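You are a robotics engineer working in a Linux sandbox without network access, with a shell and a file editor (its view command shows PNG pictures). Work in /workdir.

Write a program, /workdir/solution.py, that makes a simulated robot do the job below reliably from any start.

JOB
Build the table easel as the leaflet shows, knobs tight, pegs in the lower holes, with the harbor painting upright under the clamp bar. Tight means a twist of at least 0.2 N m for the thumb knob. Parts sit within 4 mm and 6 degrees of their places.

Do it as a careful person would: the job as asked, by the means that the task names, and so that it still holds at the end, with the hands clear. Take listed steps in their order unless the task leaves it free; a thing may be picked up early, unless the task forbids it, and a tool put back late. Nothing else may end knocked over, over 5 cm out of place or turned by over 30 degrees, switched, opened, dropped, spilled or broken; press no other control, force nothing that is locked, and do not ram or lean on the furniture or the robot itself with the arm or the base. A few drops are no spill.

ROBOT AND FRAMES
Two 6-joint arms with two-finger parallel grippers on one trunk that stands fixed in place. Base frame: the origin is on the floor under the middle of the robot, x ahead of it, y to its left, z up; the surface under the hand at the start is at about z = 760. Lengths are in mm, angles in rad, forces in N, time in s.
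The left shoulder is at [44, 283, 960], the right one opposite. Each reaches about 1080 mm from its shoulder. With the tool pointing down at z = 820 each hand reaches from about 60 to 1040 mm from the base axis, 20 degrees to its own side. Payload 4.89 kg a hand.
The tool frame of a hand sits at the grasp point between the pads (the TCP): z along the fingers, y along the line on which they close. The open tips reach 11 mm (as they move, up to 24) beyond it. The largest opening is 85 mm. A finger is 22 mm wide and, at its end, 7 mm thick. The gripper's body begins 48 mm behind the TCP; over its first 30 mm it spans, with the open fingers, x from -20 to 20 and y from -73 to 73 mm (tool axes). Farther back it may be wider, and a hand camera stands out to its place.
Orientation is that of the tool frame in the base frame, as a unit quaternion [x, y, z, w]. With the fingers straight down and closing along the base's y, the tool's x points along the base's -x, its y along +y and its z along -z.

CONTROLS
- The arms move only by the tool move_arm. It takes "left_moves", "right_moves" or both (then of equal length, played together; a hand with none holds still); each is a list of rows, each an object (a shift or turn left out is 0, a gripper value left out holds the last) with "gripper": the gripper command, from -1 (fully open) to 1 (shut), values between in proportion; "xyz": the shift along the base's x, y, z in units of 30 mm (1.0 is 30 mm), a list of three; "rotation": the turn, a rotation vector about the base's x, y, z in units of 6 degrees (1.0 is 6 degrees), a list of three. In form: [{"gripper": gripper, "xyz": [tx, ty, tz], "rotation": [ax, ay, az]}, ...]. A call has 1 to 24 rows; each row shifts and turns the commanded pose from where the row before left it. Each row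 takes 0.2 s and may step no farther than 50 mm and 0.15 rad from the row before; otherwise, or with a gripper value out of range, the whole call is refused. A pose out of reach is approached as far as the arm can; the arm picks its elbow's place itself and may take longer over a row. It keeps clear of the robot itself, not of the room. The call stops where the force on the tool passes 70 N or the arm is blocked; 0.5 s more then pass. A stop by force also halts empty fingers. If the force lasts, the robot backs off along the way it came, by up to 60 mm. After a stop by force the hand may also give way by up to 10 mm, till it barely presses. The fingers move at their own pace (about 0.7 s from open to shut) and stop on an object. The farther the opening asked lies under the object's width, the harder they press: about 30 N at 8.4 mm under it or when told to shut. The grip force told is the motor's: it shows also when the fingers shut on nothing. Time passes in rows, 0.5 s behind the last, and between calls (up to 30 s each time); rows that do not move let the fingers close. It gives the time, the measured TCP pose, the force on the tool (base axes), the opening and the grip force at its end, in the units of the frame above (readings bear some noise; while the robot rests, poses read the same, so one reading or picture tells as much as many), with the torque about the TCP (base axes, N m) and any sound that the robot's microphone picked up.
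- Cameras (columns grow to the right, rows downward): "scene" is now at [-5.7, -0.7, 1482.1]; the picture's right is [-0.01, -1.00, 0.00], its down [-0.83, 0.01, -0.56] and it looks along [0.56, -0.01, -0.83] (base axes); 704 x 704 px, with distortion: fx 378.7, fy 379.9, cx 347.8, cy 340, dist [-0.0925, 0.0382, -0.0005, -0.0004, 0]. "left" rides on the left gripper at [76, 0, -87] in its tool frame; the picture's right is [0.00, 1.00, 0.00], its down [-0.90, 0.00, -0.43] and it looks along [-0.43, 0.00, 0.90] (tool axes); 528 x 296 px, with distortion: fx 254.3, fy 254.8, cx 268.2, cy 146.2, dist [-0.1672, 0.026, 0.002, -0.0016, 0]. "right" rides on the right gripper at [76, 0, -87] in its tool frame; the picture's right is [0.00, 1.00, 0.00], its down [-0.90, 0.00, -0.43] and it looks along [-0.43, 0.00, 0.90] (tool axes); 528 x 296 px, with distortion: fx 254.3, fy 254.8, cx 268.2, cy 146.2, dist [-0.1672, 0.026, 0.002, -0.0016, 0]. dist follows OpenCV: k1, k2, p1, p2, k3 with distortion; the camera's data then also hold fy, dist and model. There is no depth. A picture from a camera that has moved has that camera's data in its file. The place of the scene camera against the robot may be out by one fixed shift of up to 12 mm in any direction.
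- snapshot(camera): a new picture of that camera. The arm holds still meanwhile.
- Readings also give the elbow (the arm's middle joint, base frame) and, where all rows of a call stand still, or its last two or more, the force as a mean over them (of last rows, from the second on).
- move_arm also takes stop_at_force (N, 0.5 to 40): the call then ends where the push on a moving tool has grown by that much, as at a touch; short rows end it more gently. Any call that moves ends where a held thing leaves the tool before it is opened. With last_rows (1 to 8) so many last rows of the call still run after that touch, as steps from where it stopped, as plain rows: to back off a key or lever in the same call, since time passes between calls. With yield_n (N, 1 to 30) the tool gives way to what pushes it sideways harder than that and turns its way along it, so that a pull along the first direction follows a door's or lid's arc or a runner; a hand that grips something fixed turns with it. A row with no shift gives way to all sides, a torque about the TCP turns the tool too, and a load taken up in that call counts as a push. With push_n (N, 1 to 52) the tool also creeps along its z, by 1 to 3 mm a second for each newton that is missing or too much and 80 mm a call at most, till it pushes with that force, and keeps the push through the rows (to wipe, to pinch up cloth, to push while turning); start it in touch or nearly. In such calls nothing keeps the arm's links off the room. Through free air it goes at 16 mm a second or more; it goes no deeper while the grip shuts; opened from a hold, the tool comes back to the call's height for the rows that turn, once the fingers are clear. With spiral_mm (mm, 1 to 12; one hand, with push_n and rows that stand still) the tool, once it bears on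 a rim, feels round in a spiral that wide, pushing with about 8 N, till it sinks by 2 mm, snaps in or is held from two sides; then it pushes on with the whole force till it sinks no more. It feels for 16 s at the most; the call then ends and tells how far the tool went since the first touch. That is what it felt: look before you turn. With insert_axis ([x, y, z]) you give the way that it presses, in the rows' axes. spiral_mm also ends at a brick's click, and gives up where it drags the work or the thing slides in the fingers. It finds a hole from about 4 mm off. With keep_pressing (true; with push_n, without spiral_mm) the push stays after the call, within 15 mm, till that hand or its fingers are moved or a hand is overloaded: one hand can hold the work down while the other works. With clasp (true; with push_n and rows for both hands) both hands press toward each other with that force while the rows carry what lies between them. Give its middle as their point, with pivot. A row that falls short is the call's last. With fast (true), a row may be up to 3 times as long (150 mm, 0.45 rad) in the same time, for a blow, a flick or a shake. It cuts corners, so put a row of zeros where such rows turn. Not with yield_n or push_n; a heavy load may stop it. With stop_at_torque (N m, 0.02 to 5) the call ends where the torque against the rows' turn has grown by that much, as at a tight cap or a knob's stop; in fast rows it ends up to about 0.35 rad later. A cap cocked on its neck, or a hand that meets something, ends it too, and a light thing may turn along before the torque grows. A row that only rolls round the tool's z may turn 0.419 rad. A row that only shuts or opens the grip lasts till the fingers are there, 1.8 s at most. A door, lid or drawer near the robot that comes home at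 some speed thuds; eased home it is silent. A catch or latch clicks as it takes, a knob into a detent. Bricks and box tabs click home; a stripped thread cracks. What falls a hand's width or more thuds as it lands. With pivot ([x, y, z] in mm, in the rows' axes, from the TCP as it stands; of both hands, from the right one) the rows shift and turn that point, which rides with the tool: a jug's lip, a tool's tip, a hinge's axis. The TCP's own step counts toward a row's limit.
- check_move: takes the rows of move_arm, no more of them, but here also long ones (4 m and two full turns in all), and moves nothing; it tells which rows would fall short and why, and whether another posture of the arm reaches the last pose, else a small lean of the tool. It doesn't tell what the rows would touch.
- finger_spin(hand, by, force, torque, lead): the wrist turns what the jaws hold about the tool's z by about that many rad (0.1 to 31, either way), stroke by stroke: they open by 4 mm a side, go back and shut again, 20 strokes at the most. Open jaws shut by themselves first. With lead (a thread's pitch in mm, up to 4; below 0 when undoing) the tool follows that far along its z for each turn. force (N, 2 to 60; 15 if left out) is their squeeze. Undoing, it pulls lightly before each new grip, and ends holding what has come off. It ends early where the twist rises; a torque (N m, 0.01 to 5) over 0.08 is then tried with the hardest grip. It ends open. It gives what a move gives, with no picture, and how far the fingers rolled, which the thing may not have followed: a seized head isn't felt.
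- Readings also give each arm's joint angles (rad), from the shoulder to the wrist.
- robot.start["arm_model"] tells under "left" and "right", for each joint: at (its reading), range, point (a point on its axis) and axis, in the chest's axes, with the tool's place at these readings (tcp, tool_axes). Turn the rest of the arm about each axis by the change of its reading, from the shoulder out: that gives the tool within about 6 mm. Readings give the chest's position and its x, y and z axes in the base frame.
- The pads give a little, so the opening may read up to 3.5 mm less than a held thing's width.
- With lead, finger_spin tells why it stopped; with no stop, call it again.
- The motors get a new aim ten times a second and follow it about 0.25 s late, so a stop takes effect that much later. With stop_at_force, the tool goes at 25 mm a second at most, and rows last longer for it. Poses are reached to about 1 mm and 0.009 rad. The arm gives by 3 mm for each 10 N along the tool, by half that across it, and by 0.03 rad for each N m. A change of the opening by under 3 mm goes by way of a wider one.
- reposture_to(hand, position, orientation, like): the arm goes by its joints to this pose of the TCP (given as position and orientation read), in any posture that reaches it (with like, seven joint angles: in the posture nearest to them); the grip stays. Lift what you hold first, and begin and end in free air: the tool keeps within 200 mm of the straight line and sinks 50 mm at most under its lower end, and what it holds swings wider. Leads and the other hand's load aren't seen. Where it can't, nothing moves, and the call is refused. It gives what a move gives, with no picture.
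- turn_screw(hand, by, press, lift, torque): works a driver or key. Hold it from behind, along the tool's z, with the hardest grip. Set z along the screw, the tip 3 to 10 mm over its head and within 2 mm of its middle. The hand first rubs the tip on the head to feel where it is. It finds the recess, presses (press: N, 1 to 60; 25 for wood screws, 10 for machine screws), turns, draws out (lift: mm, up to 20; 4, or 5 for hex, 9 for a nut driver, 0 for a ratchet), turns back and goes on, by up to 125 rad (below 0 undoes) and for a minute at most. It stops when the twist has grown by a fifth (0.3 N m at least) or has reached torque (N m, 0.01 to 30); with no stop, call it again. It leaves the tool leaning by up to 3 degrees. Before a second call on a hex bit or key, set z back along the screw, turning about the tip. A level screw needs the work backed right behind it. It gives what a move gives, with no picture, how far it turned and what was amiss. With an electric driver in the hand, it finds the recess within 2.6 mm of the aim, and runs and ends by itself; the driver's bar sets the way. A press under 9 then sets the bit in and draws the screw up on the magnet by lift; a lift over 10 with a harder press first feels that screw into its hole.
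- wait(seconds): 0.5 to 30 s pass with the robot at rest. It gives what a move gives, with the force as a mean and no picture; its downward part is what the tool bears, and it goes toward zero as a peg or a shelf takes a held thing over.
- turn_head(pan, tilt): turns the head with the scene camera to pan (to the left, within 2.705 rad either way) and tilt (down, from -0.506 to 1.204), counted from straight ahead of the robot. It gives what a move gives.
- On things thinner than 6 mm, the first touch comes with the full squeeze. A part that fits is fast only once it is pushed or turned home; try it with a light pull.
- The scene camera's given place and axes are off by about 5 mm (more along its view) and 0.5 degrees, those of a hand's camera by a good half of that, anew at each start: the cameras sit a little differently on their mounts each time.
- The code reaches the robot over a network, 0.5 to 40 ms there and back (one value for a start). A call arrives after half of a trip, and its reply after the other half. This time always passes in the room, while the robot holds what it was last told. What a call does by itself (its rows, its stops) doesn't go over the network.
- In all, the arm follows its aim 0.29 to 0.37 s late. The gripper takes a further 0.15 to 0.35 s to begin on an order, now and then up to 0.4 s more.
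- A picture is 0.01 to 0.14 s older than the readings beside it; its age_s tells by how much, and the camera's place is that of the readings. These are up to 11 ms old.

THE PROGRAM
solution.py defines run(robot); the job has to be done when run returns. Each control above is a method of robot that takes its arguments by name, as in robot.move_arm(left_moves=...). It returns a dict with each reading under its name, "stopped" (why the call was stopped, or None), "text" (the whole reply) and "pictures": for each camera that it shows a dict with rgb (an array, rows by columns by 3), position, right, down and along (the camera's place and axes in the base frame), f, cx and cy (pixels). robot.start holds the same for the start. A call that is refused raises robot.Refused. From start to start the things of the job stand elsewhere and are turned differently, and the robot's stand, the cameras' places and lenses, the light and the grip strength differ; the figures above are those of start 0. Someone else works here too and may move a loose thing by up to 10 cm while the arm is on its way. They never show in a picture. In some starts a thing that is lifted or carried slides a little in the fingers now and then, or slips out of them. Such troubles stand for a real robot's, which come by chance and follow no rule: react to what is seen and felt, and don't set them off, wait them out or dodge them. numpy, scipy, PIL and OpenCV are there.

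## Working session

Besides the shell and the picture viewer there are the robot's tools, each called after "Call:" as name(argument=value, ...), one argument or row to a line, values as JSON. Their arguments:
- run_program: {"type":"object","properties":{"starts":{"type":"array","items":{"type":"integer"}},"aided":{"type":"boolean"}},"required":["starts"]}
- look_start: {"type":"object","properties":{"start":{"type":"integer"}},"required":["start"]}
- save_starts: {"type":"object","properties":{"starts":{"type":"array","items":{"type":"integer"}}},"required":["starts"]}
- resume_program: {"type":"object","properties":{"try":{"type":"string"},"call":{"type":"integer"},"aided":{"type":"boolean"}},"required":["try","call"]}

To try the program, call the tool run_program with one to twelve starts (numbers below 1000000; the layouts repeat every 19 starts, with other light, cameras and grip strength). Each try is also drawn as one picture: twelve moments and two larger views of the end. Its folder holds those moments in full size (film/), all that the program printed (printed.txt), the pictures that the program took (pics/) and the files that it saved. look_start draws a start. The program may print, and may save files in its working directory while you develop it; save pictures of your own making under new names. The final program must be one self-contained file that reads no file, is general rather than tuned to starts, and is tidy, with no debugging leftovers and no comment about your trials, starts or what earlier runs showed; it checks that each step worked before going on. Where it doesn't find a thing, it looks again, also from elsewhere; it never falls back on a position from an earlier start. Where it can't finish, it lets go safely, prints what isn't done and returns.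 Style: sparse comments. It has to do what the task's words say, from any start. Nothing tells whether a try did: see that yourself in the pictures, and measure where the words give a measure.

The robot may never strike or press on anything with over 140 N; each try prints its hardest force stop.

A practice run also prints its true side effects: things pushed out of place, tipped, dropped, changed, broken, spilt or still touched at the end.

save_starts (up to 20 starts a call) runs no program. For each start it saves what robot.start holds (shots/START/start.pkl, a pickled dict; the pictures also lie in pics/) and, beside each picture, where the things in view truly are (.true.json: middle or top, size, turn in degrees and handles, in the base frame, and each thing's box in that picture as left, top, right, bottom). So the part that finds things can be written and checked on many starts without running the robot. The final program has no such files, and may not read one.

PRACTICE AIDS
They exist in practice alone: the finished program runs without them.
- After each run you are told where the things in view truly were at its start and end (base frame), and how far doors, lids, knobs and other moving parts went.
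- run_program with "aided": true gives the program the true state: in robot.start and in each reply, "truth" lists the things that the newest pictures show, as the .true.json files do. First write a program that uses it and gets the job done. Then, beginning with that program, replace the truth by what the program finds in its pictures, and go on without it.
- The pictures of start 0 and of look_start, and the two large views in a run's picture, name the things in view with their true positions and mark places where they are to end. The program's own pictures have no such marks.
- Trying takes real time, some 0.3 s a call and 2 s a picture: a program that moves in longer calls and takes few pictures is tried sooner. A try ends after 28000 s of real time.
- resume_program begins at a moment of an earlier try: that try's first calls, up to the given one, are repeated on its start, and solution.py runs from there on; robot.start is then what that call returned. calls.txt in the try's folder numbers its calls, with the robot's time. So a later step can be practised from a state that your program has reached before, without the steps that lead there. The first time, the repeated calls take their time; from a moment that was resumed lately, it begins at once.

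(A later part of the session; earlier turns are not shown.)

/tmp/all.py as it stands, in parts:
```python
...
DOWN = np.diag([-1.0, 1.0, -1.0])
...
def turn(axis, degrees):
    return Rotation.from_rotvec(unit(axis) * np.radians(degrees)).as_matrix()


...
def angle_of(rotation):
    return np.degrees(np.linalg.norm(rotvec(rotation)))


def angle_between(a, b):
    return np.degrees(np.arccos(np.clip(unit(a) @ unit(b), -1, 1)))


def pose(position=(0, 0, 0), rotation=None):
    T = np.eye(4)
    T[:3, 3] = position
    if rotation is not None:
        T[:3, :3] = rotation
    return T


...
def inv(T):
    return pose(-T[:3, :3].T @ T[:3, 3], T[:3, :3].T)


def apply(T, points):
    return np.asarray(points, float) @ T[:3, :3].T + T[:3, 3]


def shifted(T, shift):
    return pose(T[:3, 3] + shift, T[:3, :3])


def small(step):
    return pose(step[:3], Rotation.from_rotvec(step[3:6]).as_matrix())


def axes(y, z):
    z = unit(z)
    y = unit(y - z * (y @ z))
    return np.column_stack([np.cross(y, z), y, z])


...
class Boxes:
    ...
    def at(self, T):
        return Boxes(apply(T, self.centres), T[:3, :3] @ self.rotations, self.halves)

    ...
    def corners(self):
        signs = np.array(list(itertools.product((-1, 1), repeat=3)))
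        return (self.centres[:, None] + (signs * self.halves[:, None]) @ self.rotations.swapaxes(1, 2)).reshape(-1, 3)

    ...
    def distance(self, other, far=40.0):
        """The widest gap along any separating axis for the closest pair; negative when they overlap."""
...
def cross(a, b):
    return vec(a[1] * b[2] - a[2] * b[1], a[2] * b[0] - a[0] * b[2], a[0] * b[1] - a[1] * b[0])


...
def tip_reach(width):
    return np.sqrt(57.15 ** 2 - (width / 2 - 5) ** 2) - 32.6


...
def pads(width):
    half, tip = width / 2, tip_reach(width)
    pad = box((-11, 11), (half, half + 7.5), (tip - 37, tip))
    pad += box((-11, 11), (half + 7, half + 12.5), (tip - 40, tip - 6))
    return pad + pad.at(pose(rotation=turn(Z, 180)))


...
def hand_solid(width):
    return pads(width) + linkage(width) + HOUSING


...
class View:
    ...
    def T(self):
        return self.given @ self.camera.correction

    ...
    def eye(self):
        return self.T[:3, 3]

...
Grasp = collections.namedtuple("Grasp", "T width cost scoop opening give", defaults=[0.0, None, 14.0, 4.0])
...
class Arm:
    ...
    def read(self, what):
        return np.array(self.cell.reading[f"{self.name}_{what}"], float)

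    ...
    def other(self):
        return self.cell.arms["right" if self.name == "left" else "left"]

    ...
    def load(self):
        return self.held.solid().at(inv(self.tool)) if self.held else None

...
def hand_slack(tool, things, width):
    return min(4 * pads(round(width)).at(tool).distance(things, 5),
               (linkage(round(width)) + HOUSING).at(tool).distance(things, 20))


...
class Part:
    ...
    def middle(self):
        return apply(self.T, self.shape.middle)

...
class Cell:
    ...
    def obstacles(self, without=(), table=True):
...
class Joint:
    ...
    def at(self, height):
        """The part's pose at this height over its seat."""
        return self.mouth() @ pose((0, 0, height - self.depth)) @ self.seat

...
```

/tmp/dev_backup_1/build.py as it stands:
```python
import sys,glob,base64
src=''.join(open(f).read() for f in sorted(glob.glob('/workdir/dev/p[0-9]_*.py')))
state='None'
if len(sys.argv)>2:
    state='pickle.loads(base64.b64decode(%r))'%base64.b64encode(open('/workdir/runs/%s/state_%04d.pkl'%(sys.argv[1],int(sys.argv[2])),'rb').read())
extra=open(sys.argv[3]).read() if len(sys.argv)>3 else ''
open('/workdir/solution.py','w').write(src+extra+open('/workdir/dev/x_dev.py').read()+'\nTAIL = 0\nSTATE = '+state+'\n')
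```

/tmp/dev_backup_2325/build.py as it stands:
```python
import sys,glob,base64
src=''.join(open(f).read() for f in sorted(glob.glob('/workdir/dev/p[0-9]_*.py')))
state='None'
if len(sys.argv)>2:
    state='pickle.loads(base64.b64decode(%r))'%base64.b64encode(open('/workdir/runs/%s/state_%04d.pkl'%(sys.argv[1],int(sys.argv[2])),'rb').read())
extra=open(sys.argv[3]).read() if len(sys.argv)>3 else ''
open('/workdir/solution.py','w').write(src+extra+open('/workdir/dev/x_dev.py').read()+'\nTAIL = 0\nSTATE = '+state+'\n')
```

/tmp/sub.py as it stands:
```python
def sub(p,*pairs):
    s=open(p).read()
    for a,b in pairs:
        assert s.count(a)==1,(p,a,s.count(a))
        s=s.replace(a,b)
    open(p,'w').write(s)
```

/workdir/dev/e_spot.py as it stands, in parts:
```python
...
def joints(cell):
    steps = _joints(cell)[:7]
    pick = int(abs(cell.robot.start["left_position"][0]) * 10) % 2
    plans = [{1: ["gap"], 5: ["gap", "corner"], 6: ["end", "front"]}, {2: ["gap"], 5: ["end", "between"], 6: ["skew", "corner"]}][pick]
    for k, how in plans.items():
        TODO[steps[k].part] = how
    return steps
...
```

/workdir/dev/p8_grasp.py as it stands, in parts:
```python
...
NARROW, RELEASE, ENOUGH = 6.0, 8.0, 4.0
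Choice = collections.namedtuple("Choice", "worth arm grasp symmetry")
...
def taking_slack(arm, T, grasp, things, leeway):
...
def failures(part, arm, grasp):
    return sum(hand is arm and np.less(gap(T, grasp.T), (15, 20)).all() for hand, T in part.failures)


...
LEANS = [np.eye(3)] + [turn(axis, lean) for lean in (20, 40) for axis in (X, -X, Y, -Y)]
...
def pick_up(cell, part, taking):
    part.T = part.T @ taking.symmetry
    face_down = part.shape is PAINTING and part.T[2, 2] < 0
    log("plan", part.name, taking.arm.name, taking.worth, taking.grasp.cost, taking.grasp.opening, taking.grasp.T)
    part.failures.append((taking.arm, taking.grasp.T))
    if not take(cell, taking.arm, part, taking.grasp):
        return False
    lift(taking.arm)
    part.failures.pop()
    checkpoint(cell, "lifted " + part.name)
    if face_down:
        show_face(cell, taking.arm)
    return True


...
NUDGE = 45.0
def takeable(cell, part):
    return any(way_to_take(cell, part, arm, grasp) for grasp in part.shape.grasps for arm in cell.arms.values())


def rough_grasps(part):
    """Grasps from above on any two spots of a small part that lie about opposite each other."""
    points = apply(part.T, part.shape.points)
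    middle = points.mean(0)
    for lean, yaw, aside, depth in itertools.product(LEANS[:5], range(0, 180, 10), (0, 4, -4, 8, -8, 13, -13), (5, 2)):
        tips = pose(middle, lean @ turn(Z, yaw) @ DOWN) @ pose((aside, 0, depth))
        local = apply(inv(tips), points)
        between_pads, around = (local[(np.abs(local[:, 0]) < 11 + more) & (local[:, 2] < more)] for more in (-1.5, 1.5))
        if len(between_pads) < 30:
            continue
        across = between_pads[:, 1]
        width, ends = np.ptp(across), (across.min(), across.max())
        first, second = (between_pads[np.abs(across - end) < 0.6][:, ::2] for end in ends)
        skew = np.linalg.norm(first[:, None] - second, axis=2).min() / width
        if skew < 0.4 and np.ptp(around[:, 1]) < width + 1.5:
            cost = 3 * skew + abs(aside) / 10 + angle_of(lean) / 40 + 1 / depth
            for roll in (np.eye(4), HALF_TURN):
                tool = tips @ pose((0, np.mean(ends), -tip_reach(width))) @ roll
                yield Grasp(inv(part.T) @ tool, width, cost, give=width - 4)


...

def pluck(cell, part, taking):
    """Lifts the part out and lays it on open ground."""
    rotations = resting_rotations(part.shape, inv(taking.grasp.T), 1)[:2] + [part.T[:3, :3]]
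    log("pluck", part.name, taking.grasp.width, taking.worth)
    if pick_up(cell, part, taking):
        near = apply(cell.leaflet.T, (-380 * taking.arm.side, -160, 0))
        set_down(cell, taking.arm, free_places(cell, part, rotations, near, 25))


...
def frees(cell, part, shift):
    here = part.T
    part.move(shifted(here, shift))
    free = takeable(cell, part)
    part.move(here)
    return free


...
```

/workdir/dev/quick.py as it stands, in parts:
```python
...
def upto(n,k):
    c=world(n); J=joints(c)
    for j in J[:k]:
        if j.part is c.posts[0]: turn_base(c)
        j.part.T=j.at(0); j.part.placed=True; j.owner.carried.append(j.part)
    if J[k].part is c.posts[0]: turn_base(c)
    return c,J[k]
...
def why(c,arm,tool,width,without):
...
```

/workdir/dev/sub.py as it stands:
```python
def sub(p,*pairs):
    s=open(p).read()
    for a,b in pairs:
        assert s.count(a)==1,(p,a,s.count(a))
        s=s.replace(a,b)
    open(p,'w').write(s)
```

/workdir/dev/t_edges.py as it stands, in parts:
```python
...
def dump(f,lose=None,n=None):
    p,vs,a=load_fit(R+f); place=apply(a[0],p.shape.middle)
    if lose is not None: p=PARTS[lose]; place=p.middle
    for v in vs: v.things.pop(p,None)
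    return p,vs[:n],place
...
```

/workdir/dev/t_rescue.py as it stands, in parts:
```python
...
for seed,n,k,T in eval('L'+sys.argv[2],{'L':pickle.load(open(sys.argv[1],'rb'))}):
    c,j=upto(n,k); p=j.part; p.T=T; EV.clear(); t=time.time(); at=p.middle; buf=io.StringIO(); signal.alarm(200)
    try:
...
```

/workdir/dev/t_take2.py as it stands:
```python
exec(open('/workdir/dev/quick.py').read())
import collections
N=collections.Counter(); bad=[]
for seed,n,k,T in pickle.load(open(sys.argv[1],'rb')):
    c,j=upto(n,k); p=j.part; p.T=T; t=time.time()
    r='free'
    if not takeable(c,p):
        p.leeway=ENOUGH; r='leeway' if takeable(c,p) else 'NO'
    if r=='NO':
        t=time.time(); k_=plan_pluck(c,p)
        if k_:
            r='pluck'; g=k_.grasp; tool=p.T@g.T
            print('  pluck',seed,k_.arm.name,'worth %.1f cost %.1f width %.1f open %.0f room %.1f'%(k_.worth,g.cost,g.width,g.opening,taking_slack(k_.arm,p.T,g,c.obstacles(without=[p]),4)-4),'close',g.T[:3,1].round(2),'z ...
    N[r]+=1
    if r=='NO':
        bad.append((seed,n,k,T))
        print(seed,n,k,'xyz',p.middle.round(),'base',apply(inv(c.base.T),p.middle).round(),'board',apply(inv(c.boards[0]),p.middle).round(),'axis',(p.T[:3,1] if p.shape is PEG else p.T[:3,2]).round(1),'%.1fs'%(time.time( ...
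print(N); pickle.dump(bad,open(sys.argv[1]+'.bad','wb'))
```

```bash
cd /workdir; export OMP_NUM_THREADS=1
python - <<'E'
exec(open('dev/sub.py').read())
sub('dev/p8_grasp.py',('    part.failures.pop()\n','    part.failures, part.barred = [], []\n'))
E
cat > /tmp/d57.py <<'E'
exec(open('/workdir/dev/quick.py').read())
c=load('021_start57',846); p=[x for x in c.pegs if not x.placed][0]
print(p.middle,apply(inv(c.base.T),p.middle),[apply(inv(b),p.middle) for b in c.boards],c.base.T[:3,3])
th=c.obstacles(without=[p]); o=[]
for g in rough_grasps(p):
    for a in c.arms.values(): o.append((taking_slack(a,p.T,g._replace(opening=6),th,50)-50 if 0 else hand_slack(p.T@g.T,th,g.width+6),a,g))
o.sort(key=lambda x:-x[0])
for v,a,g in o[:12:4]: print(v,g.width,g.cost,(p.T@g.T)[:3,2],why(c,a,p.T@g.T,g.width+6,[p]))
solid=p.solid(); inward=apply(c.leaflet.T, (0, -170, 0))[0] - p.middle[0]
for yaw in range(0,360,20):
    way=turn(Z,yaw)@X; print(yaw,round(max(0.0, *(-solid.at(pose(share * NUDGE * way + 2 * Z)).distance(th) for share in (0.2, 0.6, 1))),1),end='; ')
print(solid.corners()[:,2].max(),inward)
for yaw in (0,180):
  way=turn(Z,yaw)@X
  for aside in (8,-8):
    tool=pose(p.middle+aside*np.cross(Z,way),axes(way,-Z)); tool=shifted(tool,(solid.corners()[:,2].max()-5-pads(0).at(tool).corners()[:,2].min())*Z)
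    while (room := hand_solid(0).at(tool).distance(solid)) < 3: tool = shifted(tool, (room - 4) * way)
    print(yaw,aside,pads(0).at(shifted(tool, (room + 5) * way)).distance(solid),[why(c,c.arms['right'],shifted(tool,s*45*way),0,[p]) for s in (0,.5,1.1)])
E
python /tmp/d57.py
```

```text
[ 628.22 -148.77  766.67] [139.36 -52.67 -12.14] [array([-150.76,  -49.96,    6.67]), array([471.47, -17.7 ,   6.67])] [657.56  -2.72 779.01]
-3.2625859708212146 42.29357993560461 2.321305610353617 [ 0.   -0.34 -0.94] margin 0.75 | self 40 | pads-fix 1.3 | link-socket rail1 5.3 | link-knob9 -3.3
-4.930739224501372 42.90448316163565 1.864827675739365 [ 0.   -0.34 -0.94] margin 0.75 | self 40 | pads-fix 1.4 | pads-base0 0.9 | pads-socket rail1 1.6 | link-socket rail1 3.7 | link-knob9 -4.9
-6.369668647830984 42.909621049642965 1.5648199134396854 [ 0.   -0.34 -0.94] margin 0.75 | self 40 | pads-table 0.0 | pads-fix -1.6 | pads-base0 0.9 | pads-socket rail1 1.6 | link-socket rail1 0.9 | link-knob9 -4.8
0 0.0; 20 9.0; 40 18.2; 60 18.3; 80 18.3; 100 18.2; 120 18.2; 140 14.2; 160 14.1; 180 3.5; 200 7.4; 220 7.4; 240 9.0; 260 7.4; 280 7.4; 300 9.0; 320 7.4; 340 7.4; 775.1099053682381 26.95802205145094
0 8 -0.12151565105910436 ['margin 0.85 | self 40 | pads-base0 -5.6', 'margin 0.85 | self 40 | pads-base0 -8.7', 'margin 0.85 | self 40 | pads-base0 -8.7 | link-knob9 3.3 | hous-peg8 5.8']
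0 -8 -0.07454093222300351 ['margin 0.85 | self 40 | pads-base0 1.0', 'margin 0.85 | self 40 | pads-base0 1.9', 'margin 0.85 | self 40']
180 8 -0.3620678592513431 ['margin 0.85 | self 40', 'margin 0.85 | self 40', 'margin 0.85 | self 40 | pads-base0 1.7']
180 -8 -0.5090309405159188 ['margin 0.85 | self 40 | pads-base0 -5.3 | pads-socket rail1 0.4 | link-knob9 -1.7', 'margin 0.85 | self 40 | pads-base0 -8.8 | link-knob9 3.3', 'margin 0.85 | self 40 | pads-base0 -8.7']
```

```bash
cd /workdir; export OMP_NUM_THREADS=1
python - <<'E'
exec(open('dev/sub.py').read())
sub('dev/p8_grasp.py',('pads(0).at(shifted(tool, (room + 5) * way))','pads(0).at(shifted(tool, (room + 9) * way))'),
('(0, 4, -4, 8, -8, 13, -13), (5, 2))','(0, 4, -4, 8, -8, 12, -12), (5, 2, 0))'),
('angle_of(lean) / 40 + 1 / depth','angle_of(lean) / 40 + 1.2 / (1 + depth)'),
('''    for lean, yaw, aside, depth in itertools.product(LEANS[:5], range(0, 180, 10), (0, 4, -4, 8, -8, 12, -12), (5, 2, 0)):''',
 '''    for lean, yaw, aside, depth in itertools.product(LEANS[:5], range(0, 180, 10), range(-12, 13, 4), (5, 2, 0)):'''))
sub('dev/t_rescue.py',("c,j=upto(n,k); p=j.part; p.T=T;","c,j=upto(n,k) if isinstance(n,int) else (c:=load(*n),joints(c)[k]); p=j.part; p.T=p.T if T is None else T;"))
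import pickle
pickle.dump([(0,('021_start57',846),6,None),(1,('021_start57',878),6,None)],open('/tmp/x.pkl','wb'))
E
python dev/t_rescue.py /tmp/x.pkl '[:]' /tmp/y.pkl & timeout 500 python dev/t_rescue.py /tmp/b2_peg.pkl '[:16]' /tmp/y2.pkl; wait
```

```text
5 2 6 peg ok [780. 146. 795.] base [-96.  25.  16.] pluck set_down:peg [] 11s
9 16 6 peg ok [ 779. -452.  770.] base [462.  21. -10.] pluck set_down:peg [] 11s
11 6 6 peg ok [ 649. -234.  775.] base [334. -56.  -5.] pluck set_down:peg [] 11s
24 14 5 peg ok [632. -31. 767.] base [137. -92. -13.] pluck set_down:peg [] 13s
26 9 5 peg ok [ 676. -280.  775.] base [346. -27.  -5.] pluck set_down:peg [] 11s
0 ('021_start57', 846) 6 peg FAIL [ 628. -149.  767.] base [139. -53. -12.] nudge ['the peg cannot be grasped where it lies.'] 70s
27 1 6 peg FAIL [1076. -782.  767.] base [837. 374. -12.]  ['the peg cannot be grasped where it lies.'] 34s
37 7 6 peg ok [652. -95. 767.] base [146. -55. -16.] pluck set_down:peg [] 10s
1 ('021_start57', 878) 6 peg FAIL [ 628. -149.  767.] base [139. -54. -11.] nudge ['the peg cannot be grasped where it lies.'] 65s
Counter({('peg', 'FAIL'): 2})
43 17 6 peg FAIL [876. 119. 767.] base [-53. 126. -12.]  ['the peg cannot be grasped where it lies.'] 48s
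51 14 6 peg FAIL [815. 109. 775.] base [-1. 93. -5.]  ['the peg cannot be grasped where it lies.'] 85s
54 12 5 peg FAIL [ 962. -424.  767.] base [423. 214. -14.]  ['the peg cannot be grasped where it lies.'] 51s
55 15 6 peg FAIL [876. -20. 767.] base [ 70. 168. -12.]  ['the peg cannot be grasped where it lies.'] 60s
56 13 5 peg ok [738.  13. 798.] base [79.  1. 19.] pluck set_down:peg [] 11s
58 17 5 peg FAIL [868.   3. 767.] base [ 64. 116. -12.]  ['the peg cannot be grasped where it lies.'] 47s
59 5 6 peg ok [ 706. -287.  775.] base [329.  -2.  -5.] pluck set_down:peg [] 11s
60 7 5 peg FAIL 'nudged off' [ 733. -735.  767.] base [786.  28. -16.] nudge [] 19s
69 4 6 peg FAIL [829.  67. 767.] base [-17.  95. -12.]  ['the peg cannot be grasped where it lies.'] 51s
Counter({('peg', 'ok'): 8, ('peg', 'FAIL'): 8})
```

```bash
cd /workdir; export OMP_NUM_THREADS=1
python - <<'E'
exec(open('dev/sub.py').read())
sub('dev/p8_grasp.py',('itertools.product(LEANS[:5], range(0, 180, 10)','itertools.product(LEANS, range(0, 180, 10)'))
import pickle
pickle.dump([x for x in pickle.load(open('/tmp/y2.pkl','rb')) if x[0] in (51,69)],open('/tmp/x2.pkl','wb'))
s=open('/tmp/d57.py').read().replace("print(p.middle,","p.T=shifted(p.T,44*X)\nprint(p.middle,").replace('(room + 5)','(room + 9)')
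open('/tmp/d57b.py','w').write(s)
E
(python /tmp/d57b.py; python dev/t_rescue.py /tmp/x.pkl '[:1]' /tmp/y.pkl) & python dev/t_rescue.py /tmp/x2.pkl '[:]' /tmp/y3.pkl; wait
```

```text
[ 672.22 -148.77  766.67] [146.49  -9.26 -12.35] [array([-150.61,   -5.96,    6.67]), array([469.69,  26.26,   6.67])] [657.56  -2.72 779.01]
0.7477119650593926 42.47761694827432 2.8096895441565186 [-0.    0.64 -0.77] no ik
-1.0729819345197098 42.56176060267592 1.717780014736059 [-0. -0. -1.] margin 0.78 | self 40 | pads-fix -0.3 | fore-post3 13.3 | fore-post4 -25.9
-1.2171699933060223 42.803366361630424 1.608313539057833 [-0. -0. -1.] margin 0.81 | self 40 | pads-fix -0.3 | pads-base0 1.1 | link-knob9 4.1 | hous-post3 3.7 | hous-peg8 1.8 | fore-post4 -29.3
0 0.0; 20 1.9; 40 16.5; 60 18.1; 80 18.2; 100 18.2; 120 18.3; 140 18.3; 160 15.6; 180 0.9; 200 7.4; 220 7.4; 240 9.0; 260 7.4; 280 7.4; 300 7.4; 320 7.4; 340 7.4; 775.1099053682381 -17.04197794854906
0 8 -4.120683961716193 ['margin 0.85 | self 40 | pads-base0 -8.7 | link-knob9 3.3', 'margin 0.85 | self 40 | pads-base0 -5.9 | pads-socket rail1 0.4 | link-knob9 -1.7 | hous-post3 3.4 | hous-peg8 5.8', 'margin 0.85 | self 40 | pads-base0 -2.4 | link-knob9 -0.5 | hous-post3 -15.1']
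0 -8 -4.064252223998515 ['margin 0.85 | self 40', 'margin 0.85 | self 40', 'margin 0.85 | self 40 | hous-post3 0.9']
180 8 -0.44331647807781094 ['margin 0.85 | self 40', 'margin 0.85 | self 40', 'margin 0.85 | self 40']
180 -8 -0.5657147613584733 ['margin 0.85 | self 40 | pads-base0 1.0 | link-knob9 2.8', 'margin 0.85 | self 40 | pads-base0 -2.6 | link-knob9 -0.8', 'margin 0.85 | self 40 | pads-base0 -6.2 | pads-socket rail1 0.4 | link-knob9 -1.7']
0 ('021_start57', 846) 6 peg FAIL [ 628. -149.  767.] base [139. -53. -12.] nudge ['the peg cannot be grasped where it lies.'] 70s
Counter({('peg', 'FAIL'): 1})
51 14 6 peg FAIL [815. 109. 775.] base [-1. 93. -5.]  ['the peg cannot be grasped where it lies.'] 77s
69 4 6 peg FAIL [829.  67. 767.] base [-17.  95. -12.]  ['the peg cannot be grasped where it lies.'] 46s
Counter({('peg', 'FAIL'): 2})
```

```bash
cd /workdir; export OMP_NUM_THREADS=1
python - <<'E'
s=open('dev/p8_grasp.py').read()
a=s.index('def rough_grasps(part):'); b=s.index('def pluck(cell, part, taking):')
s=s[:a]+'''def rough_grasp(part, tips):
    """The grasp with the finger tips at this pose, if the pads then meet two spots about opposite each other."""
    points = apply(inv(tips) @ part.T, part.shape.points)
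    aside, _, short = points.mean(0)
    inside, around = (points[(np.abs(points[:, 0]) < 11 + more) & (points[:, 2] < more)] for more in (-1.5, 1.5))
    if len(inside) < 30 or short > 0.1:
        return None
    across = inside[:, 1]
    width, ends = np.ptp(across), (across.min(), across.max())
    first, second = (inside[np.abs(across - end) < 0.6][:, ::2] for end in ends)
    skew = np.linalg.norm(first[:, None] - second, axis=2).min()
    if width < 6 or skew > 0.4 * width or np.ptp(around[:, 1]) > width + 1.5:
        return None
    cost = 3 * skew / width + abs(aside) / 10 + angle_between(tips[:3, 2], -Z) / 40 + 1.2 / (1 - short)
    return Grasp(inv(part.T) @ tips @ pose((0, np.mean(ends), -tip_reach(width))), width, cost, give=width - 4)


def plan_pluck(cell, part):
    """The best way to get a small part out of a spot where none of its usual grasps has room; else None."""
    def rated(poses):
        grasps = filter(None, (rough_grasp(part, tips) for tips in poses))
        for grasp, arm, opening in itertools.product(grasps, cell.arms.values(), (2 * NARROW, NARROW)):
            grasp = grasp._replace(opening=opening)
            room = taking_slack(arm, part.T, grasp, things + arm.other.parked, ENOUGH)
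            worth = room / 3 + opening / 8 - grasp.cost - failures(part, arm, grasp) + arm.side * middle[1] / 600
            yield room, Choice(worth, arm, grasp, np.eye(4))

    if not part.shape.small:
        return None
    things, middle = cell.obstacles(without=[part]), apply(part.T, part.shape.points.mean(0))
    grid = itertools.product(LEANS[:5], range(0, 360, 12), range(-12, 13, 4), (5, 1.5))
    options = list(rated(pose(middle, lean @ turn(Z, yaw) @ DOWN) @ pose((x, 0, z)) for lean, yaw, x, z in grid))
    promising = sorted(options, key=lambda option: -option[0] - option[1].worth)[:20]
    changes = np.random.default_rng(0).normal(0, (1.5, 0, 1.2, 0.05, 0.05, 0.07), (40, 6))
    options += rated(part.T @ choice.grasp.T @ pose(tip_reach(choice.grasp.width) * Z) @ small(change)
                     for _, choice in promising for change in changes)
    return max((choice for room, choice in options if room >= ENOUGH), key=lambda choice: choice.worth, default=None)


'''+s[b:]
open('dev/p8_grasp.py','w').write(s)
import pickle
L=[x for x in pickle.load(open('/tmp/b_peg.pkl','rb')) if x[0] in (0,39,210,267,342,429)]+pickle.load(open('/tmp/b_knob.pkl','rb'))[:5]
pickle.dump(L,open('/tmp/x3.pkl','wb'))
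E
cat > /tmp/d2.py <<'E'
exec(open('/workdir/dev/quick.py').read())
for call in (846,862,878,894):
  for dx in (0,20,44):
    c=load('021_start57',call); p=[x for x in c.pegs if not x.placed][0]; p.T=shifted(p.T,dx*X); t=time.time(); k_=plan_pluck(c,p)
    if k_: g=k_.grasp; print(call,dx,k_.arm.name,'worth %.1f cost %.1f width %.1f open %.0f room %.1f'%(k_.worth,g.cost,g.width,g.opening,taking_slack(k_.arm,p.T,g,c.obstacles(without=[p]),4)-4),(p.T@g.T)[:3,2],'%.1fs'%(time.time()-t))
    else: print(call,dx,None)
E
python /tmp/d2.py > /tmp/o1 & python dev/t_take2.py /tmp/x3.pkl; wait; cat /tmp/o1
```

```text
  pluck 0 right worth 3.5 cost 1.2 width 42.9 open 12 room 5.0 close [0.1  0.99 0.1 ] z [-0.  0. -1.] 6.6s
  pluck 39 left worth 3.3 cost 1.3 width 42.8 open 12 room 5.0 close [-0.12 -0.99 -0.06] z [ 0.1  0.  -1. ] 10.6s
  pluck 210 right worth 3.1 cost 1.4 width 14.6 open 12 room 4.1 close [-0.56 -0.09  0.82] z [-0.   0.3 -1. ] 3.6s
  pluck 267 right worth 1.6 cost 1.9 width 42.7 open 12 room 1.1 close [ 0.07  1.   -0.06] z [-0.  -0.3 -1. ] 4.4s
  pluck 342 right worth 3.3 cost 1.3 width 42.6 open 12 room 5.0 close [0.42 0.9  0.1 ] z [ 0.  -0.3 -0.9] 6.3s
  pluck 429 right worth 3.5 cost 1.4 width 42.7 open 12 room 5.0 close [-0.04 -0.99  0.14] z [-0. -0. -1.] 4.4s
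  pluck 72 right worth 3.6 cost 1.0 width 28.6 open 12 room 5.0 close [-0.75  0.24  0.61] z [-0. -0. -1.] 13.6s
  pluck 81 right worth 4.1 cost 0.6 width 26.6 open 12 room 5.0 close [ 0.81 -0.59  0.09] z [-0.  0. -1.] 16.4s
  pluck 90 right worth 4.2 cost 0.6 width 28.9 open 12 room 5.0 close [ 0.47  0.49 -0.74] z [ 0.1  0.  -1. ] 4.3s
  pluck 96 left worth 2.7 cost 1.8 width 24.6 open 12 room 5.0 close [-0.37 -0.02  0.93] z [ 0.  0. -1.] 11.6s
  pluck 153 right worth 3.0 cost 2.1 width 27.9 open 12 room 5.0 close [ 0.5  -0.76 -0.42] z [ 0.  -0.1 -1. ] 3.7s
Counter({'pluck': 11})
846 0 None
846 20 right worth 2.5 cost 1.4 width 43.4 open 12 room 2.6 [-0.15 -0.03 -0.99] 2.9s
846 44 right worth 3.4 cost 1.3 width 42.8 open 12 room 5.0 [-0.12 -0.04 -0.99] 3.1s
862 0 right worth 0.3 cost 2.9 width 42.3 open 12 room 0.1 [-0.05 -0.32 -0.94] 2.6s
862 20 right worth 2.5 cost 1.4 width 43.4 open 12 room 2.4 [-0.15 -0.03 -0.99] 3.0s
862 44 right worth 1.7 cost 1.4 width 43.2 open 12 room 0.3 [-0.06 -0.04 -1.  ] 2.9s
878 0 None
878 20 right worth 2.5 cost 1.4 width 43.4 open 12 room 2.5 [-0.15 -0.03 -0.99] 3.1s
878 44 right worth 3.4 cost 1.3 width 42.8 open 12 room 5.0 [-0.12 -0.04 -0.99] 3.1s
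894 0 None
894 20 right worth 2.4 cost 1.4 width 43.4 open 12 room 2.2 [-0.15 -0.03 -0.99] 3.0s
894 44 right worth 3.4 cost 1.3 width 42.8 open 12 room 5.0 [-0.12 -0.04 -0.99] 3.3s
```

```bash
cd /workdir; export OMP_NUM_THREADS=1; cmp solution.py dev/final_v1.py && echo "solution = v1"; pgrep -fa "dev/t_" ; grep -n "def rough_grasp\|def plan_pluck\|part.failures, part.barred" dev/p8_grasp.py
python - <<'E'
exec(open('dev/sub.py').read())
sub('dev/p8_grasp.py',('    free = takeable(cell, part)\n','    free = takeable(cell, part) or plan_pluck(cell, part)\n'))
E
timeout 500 python dev/t_rescue.py /tmp/x.pkl '[:]' /tmp/y.pkl > /tmp/o1 2>&1 & timeout 500 python dev/t_rescue.py /tmp/x3.pkl '[:]' /tmp/y3.pkl; wait; cat /tmp/o1
```

```text
solution = v1
333:    part.failures, part.barred = [], []
405:def rough_grasp(part, tips):
422:def plan_pluck(cell, part):
0 1 5 peg ok [681. -80. 767.] base [137. -24. -16.] pluck set_down:peg [] 15s
39 4 6 peg ok [706.  62. 787.] base [ -8. -27.   7.] pluck set_down:peg [] 18s
210 17 5 peg ok [ 701. -153.  775.] base [218. -52.  -3.] pluck set_down:peg [] 12s
267 0 6 peg ok [ 626. -149.  767.] base [140. -57. -12.] pluck set_down:peg [] 15s
342 5 6 peg ok [ 623. -108.  773.] base [152. -88.  -6.] pluck set_down:peg [] 16s
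429 15 6 peg ok [ 668. -275.  775.] base [326. -37.  -6.] pluck set_down:peg [] 13s
72 11 2 knob ok [765. -93. 771.] base [143.  60.  -8.] pluck set_down:knob [] 15s
81 12 1 knob ok [ 689. -147.  773.] base [144. -57.  -7.] pluck set_down:knob hand_over [] 19s
90 12 2 knob ok [ 759. -145.  771.] base [142.  13.  -9.] pluck set_down:knob hand_over [] 18s
96 13 1 knob FAIL 'timeout' [770.  14. 793.] base [76. 33. 13.] pluck set_down:knob pluck set_down:knob pluck set_down:knob pluck set_down:knob pluck set_down:knob pluck set_down:knob ['the knob could not be taken.'] 200s
153 18 1 knob ok [ 599. -385.  781.] base [-316.  104.    1.] pluck set_down:knob hand_over [] 18s
Counter({('peg', 'ok'): 6, ('knob', 'ok'): 4, ('knob', 'FAIL'): 1})
0 ('021_start57', 846) 6 peg ok [ 628. -149.  767.] base [139. -53. -12.] nudge pluck set_down:peg [] 29s
1 ('021_start57', 878) 6 peg ok [ 628. -149.  767.] base [139. -54. -11.] nudge pluck set_down:peg [] 28s
Counter({('peg', 'ok'): 2})
```

```bash
cd /workdir && ls && ls dev && wc -l dev/p*.py solution.py
```

```text
dev
pics
runs
shots
solution.py
start0
base0.py
brief.sh
build.py
cal0.py
cal003.npy
cal005.pkl
data.py
dims.py
dry.py
e_drive.py
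e_drop.py
e_knob.py
e_settle.py
e_spot.py
ends.py
fake.py
final.py
final_v1.py
found1.pkl
found11.pkl
found12.pkl
found13.pkl
found14.pkl
found16.pkl
found17.pkl
found18.pkl
found4.pkl
found6.pkl
found7.pkl
mk_drop.py
mont.py
off.py
orth.py
p1_geom.py
p2_kin.py
p3_view.py
p4_shape.py
p5_fit.py
p6_arm.py
p7_cell.py
p8_grasp.py
p9_job.py
planA
quick.py
shapes_par.py
st.py
sub.py
t_cal.py
t_carry.py
t_carry2.py
t_drops.py
t_edges.py
t_fall.py
t_find.py
t_find2.py
t_knob.py
t_leaf.py
t_map.py
t_paths.py
t_plan.py
t_refit.py
t_rescue.py
t_survey.py
t_take.py
t_take2.py
t_why.py
worlds.pkl
worlds.py
worlds2.py
x_dev.py
x_survey.py
zoom.py
   167 dev/p1_geom.py
   126 dev/p2_kin.py
   210 dev/p3_view.py
   254 dev/p4_shape.py
   314 dev/p5_fit.py
   295 dev/p6_arm.py
   270 dev/p7_cell.py
   532 dev/p8_grasp.py
   374 dev/p9_job.py
  2426 solution.py
  4968 total
```

```bash
cd /workdir && cat dev/t_rescue.py && cat dev/final.py && cat dev/build.py
```

```text
exec(open('/workdir/dev/t_fall.py').read())
import signal,io,contextlib
EV=[]
def wrap(name):
    f=globals()[name]
    def g(*a,**k):
        EV.append(name+(':'+a[1].held.name if name=='set_down' else '')); return f(*a,**k)
    globals()[name]=g
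def nudge(part,arm,tool,way):
    c=arm.cell; arm.other.park(); arm.open_to(0); arm.travel(backed(tool,40))
    S=sum((q.shape.solid.at(q.T) for q in c.known([part])),c.fixtures+LEAFLET.solid.grown(1).at(c.leaflet.T))
    P=pads(0).at(pose(rotation=tool[:3,:3]))
    m=model(part.shape,(S.centres,S.rotations,S.halves),c.leaflet.T,1e-4,'<body mocap="true" pos="%s">%s</body>'%(f3(tool[:3,3]),boxes(P.centres,P.rotations,P.halves)))
    d=mujoco.MjData(m); d.qpos[:3]=part.T[:3,3]/1000; d.qpos[3:]=[float(x) for x in q(part.T[:3,:3]).split()]
    for s in np.arange(0,49,.05):
        d.mocap_pos[0]=(tool[:3,3]+s*way)/1000; mujoco.mj_step(m,d,3)
        if d.nefc and np.abs(d.efc_force).max()>6 and s>1: part.barred.append(way); EV.append('barred%d'%s); break
    d.mocap_pos[0,2]+=.2; mujoco.mj_step(m,d,1500); w,x,y,z=d.qpos[3:]
    part.T=pose(d.qpos[:3]*1000,Rotation.from_quat([x,y,z,w]).as_matrix())
    if part.T[2,3]<700: raise KeyError('nudged off')
for nm in ('nudge','pluck','set_down','hand_over','follow_up'): wrap(nm)
def boom(*a): raise KeyError('timeout')
signal.signal(signal.SIGALRM,boom)
N=collections.Counter(); bad=[]
for seed,n,k,T in eval('L'+sys.argv[2],{'L':pickle.load(open(sys.argv[1],'rb'))}):
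    c,j=upto(n,k) if isinstance(n,int) else (c:=load(*n),joints(c)[k]); p=j.part; p.T=p.T if T is None else T; EV.clear(); t=time.time(); at=p.middle; buf=io.StringIO(); signal.alarm(200)
    try:
        with contextlib.redirect_stdout(buf): mount(c,j)
        r='ok'
    except Trouble as e: r='FAIL'
    except KeyError as e: r='FAIL '+str(e)
    except Exception: r='CRASH'+traceback.format_exc()[-600:]
    signal.alarm(0); N[p.name,r[:4]]+=1
    if r!='ok': bad.append((seed,n,k,T))
    tr=[l[14:60] for l in buf.getvalue().splitlines() if l.startswith('Trying')]
    if r!='ok' or tr or set(EV)-{'hand_over'}: print(seed,n,k,p.name,r,at.round(),'base',apply(inv(c.base.T),at).round(),' '.join(EV),list(dict.fromkeys(tr)),'%.0fs'%(time.time()-t),flush=True)
    pickle.dump(bad,open(sys.argv[3],'wb'))
print(N)
import glob,re,ast,sys
src=''.join(open(f).read() for f in sorted(glob.glob('/workdir/dev/p[0-9]_*.py')))
src=''.join(l for l in src.splitlines(True) if not re.match(r'\s*(log|checkpoint)\(',l))
old='        if not restore(cell):\n            cell.survey()\n'
assert old in src
src=src.replace(old,'        cell.survey()\n')
old='''        for joint in joints(cell):
            if not joint.part.placed:
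                if joint.part is cell.posts[0]:
                    face_front(cell)
                mount(cell, joint)
'''
assert old in src
src=src.replace(old,'''        for joint in joints(cell):
            if joint.part is cell.posts[0]:
                face_front(cell)
            mount(cell, joint)
''')
tree=ast.parse(src)
assert not re.search(r'(?<![\w.])(log|checkpoint|restore|open)\(',src)
loads={n.id for n in ast.walk(tree) if isinstance(n,ast.Name) and isinstance(n.ctx,ast.Load)}|{n.attr for n in ast.walk(tree) if isinstance(n,ast.Attribute) and isinstance(n.ctx,ast.Load)}
for n in ast.walk(tree):
    if isinstance(n,(ast.FunctionDef,ast.ClassDef)) and n.name not in loads and not n.name.startswith('__') and n.name!='run': print('unused def',n.name)
    if isinstance(n,ast.Attribute) and isinstance(n.ctx,ast.Store) and n.attr not in loads: print('unused attr',n.attr)
    if isinstance(n,ast.FunctionDef):
        used={m.id for m in ast.walk(n) if isinstance(m,ast.Name) and isinstance(m.ctx,ast.Load)}
        made={m.id for m in ast.walk(n) if isinstance(m,ast.Name) and isinstance(m.ctx,ast.Store)}|{a.arg for a in n.args.args}
        if made-used-{'_','self'}: print('unused in',n.name,made-used-{'_','self'})
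for n in tree.body:
    if isinstance(n,ast.Assign):
        for m in ast.walk(n):
            if isinstance(m,ast.Name) and isinstance(m.ctx,ast.Store) and m.id not in loads: print('unused global',m.id)
open('/workdir/solution.py','w').write(src)
print(len(src.splitlines()),'lines; longest',max(map(len,src.splitlines())),'; over 120:',sum(len(l)>120 for l in src.splitlines()))
import sys,glob,base64
src=''.join(open(f).read() for f in sorted(glob.glob('/workdir/dev/p[0-9]_*.py')))
state='None'
args=[a for a in sys.argv[1:] if not a.endswith('.py')]
if args:
    state='pickle.loads(base64.b64decode(%r))'%base64.b64encode(open('/workdir/runs/%s/state_%04d.pkl'%(args[0],int(args[1])),'rb').read())
extra=''.join(open(a).read() for a in sys.argv[1:] if a.endswith('.py'))
open('/workdir/solution.py','w').write(src+extra+open('/workdir/dev/x_dev.py').read()+'\nTAIL = 0\nSTATE = '+state+'\n')
```

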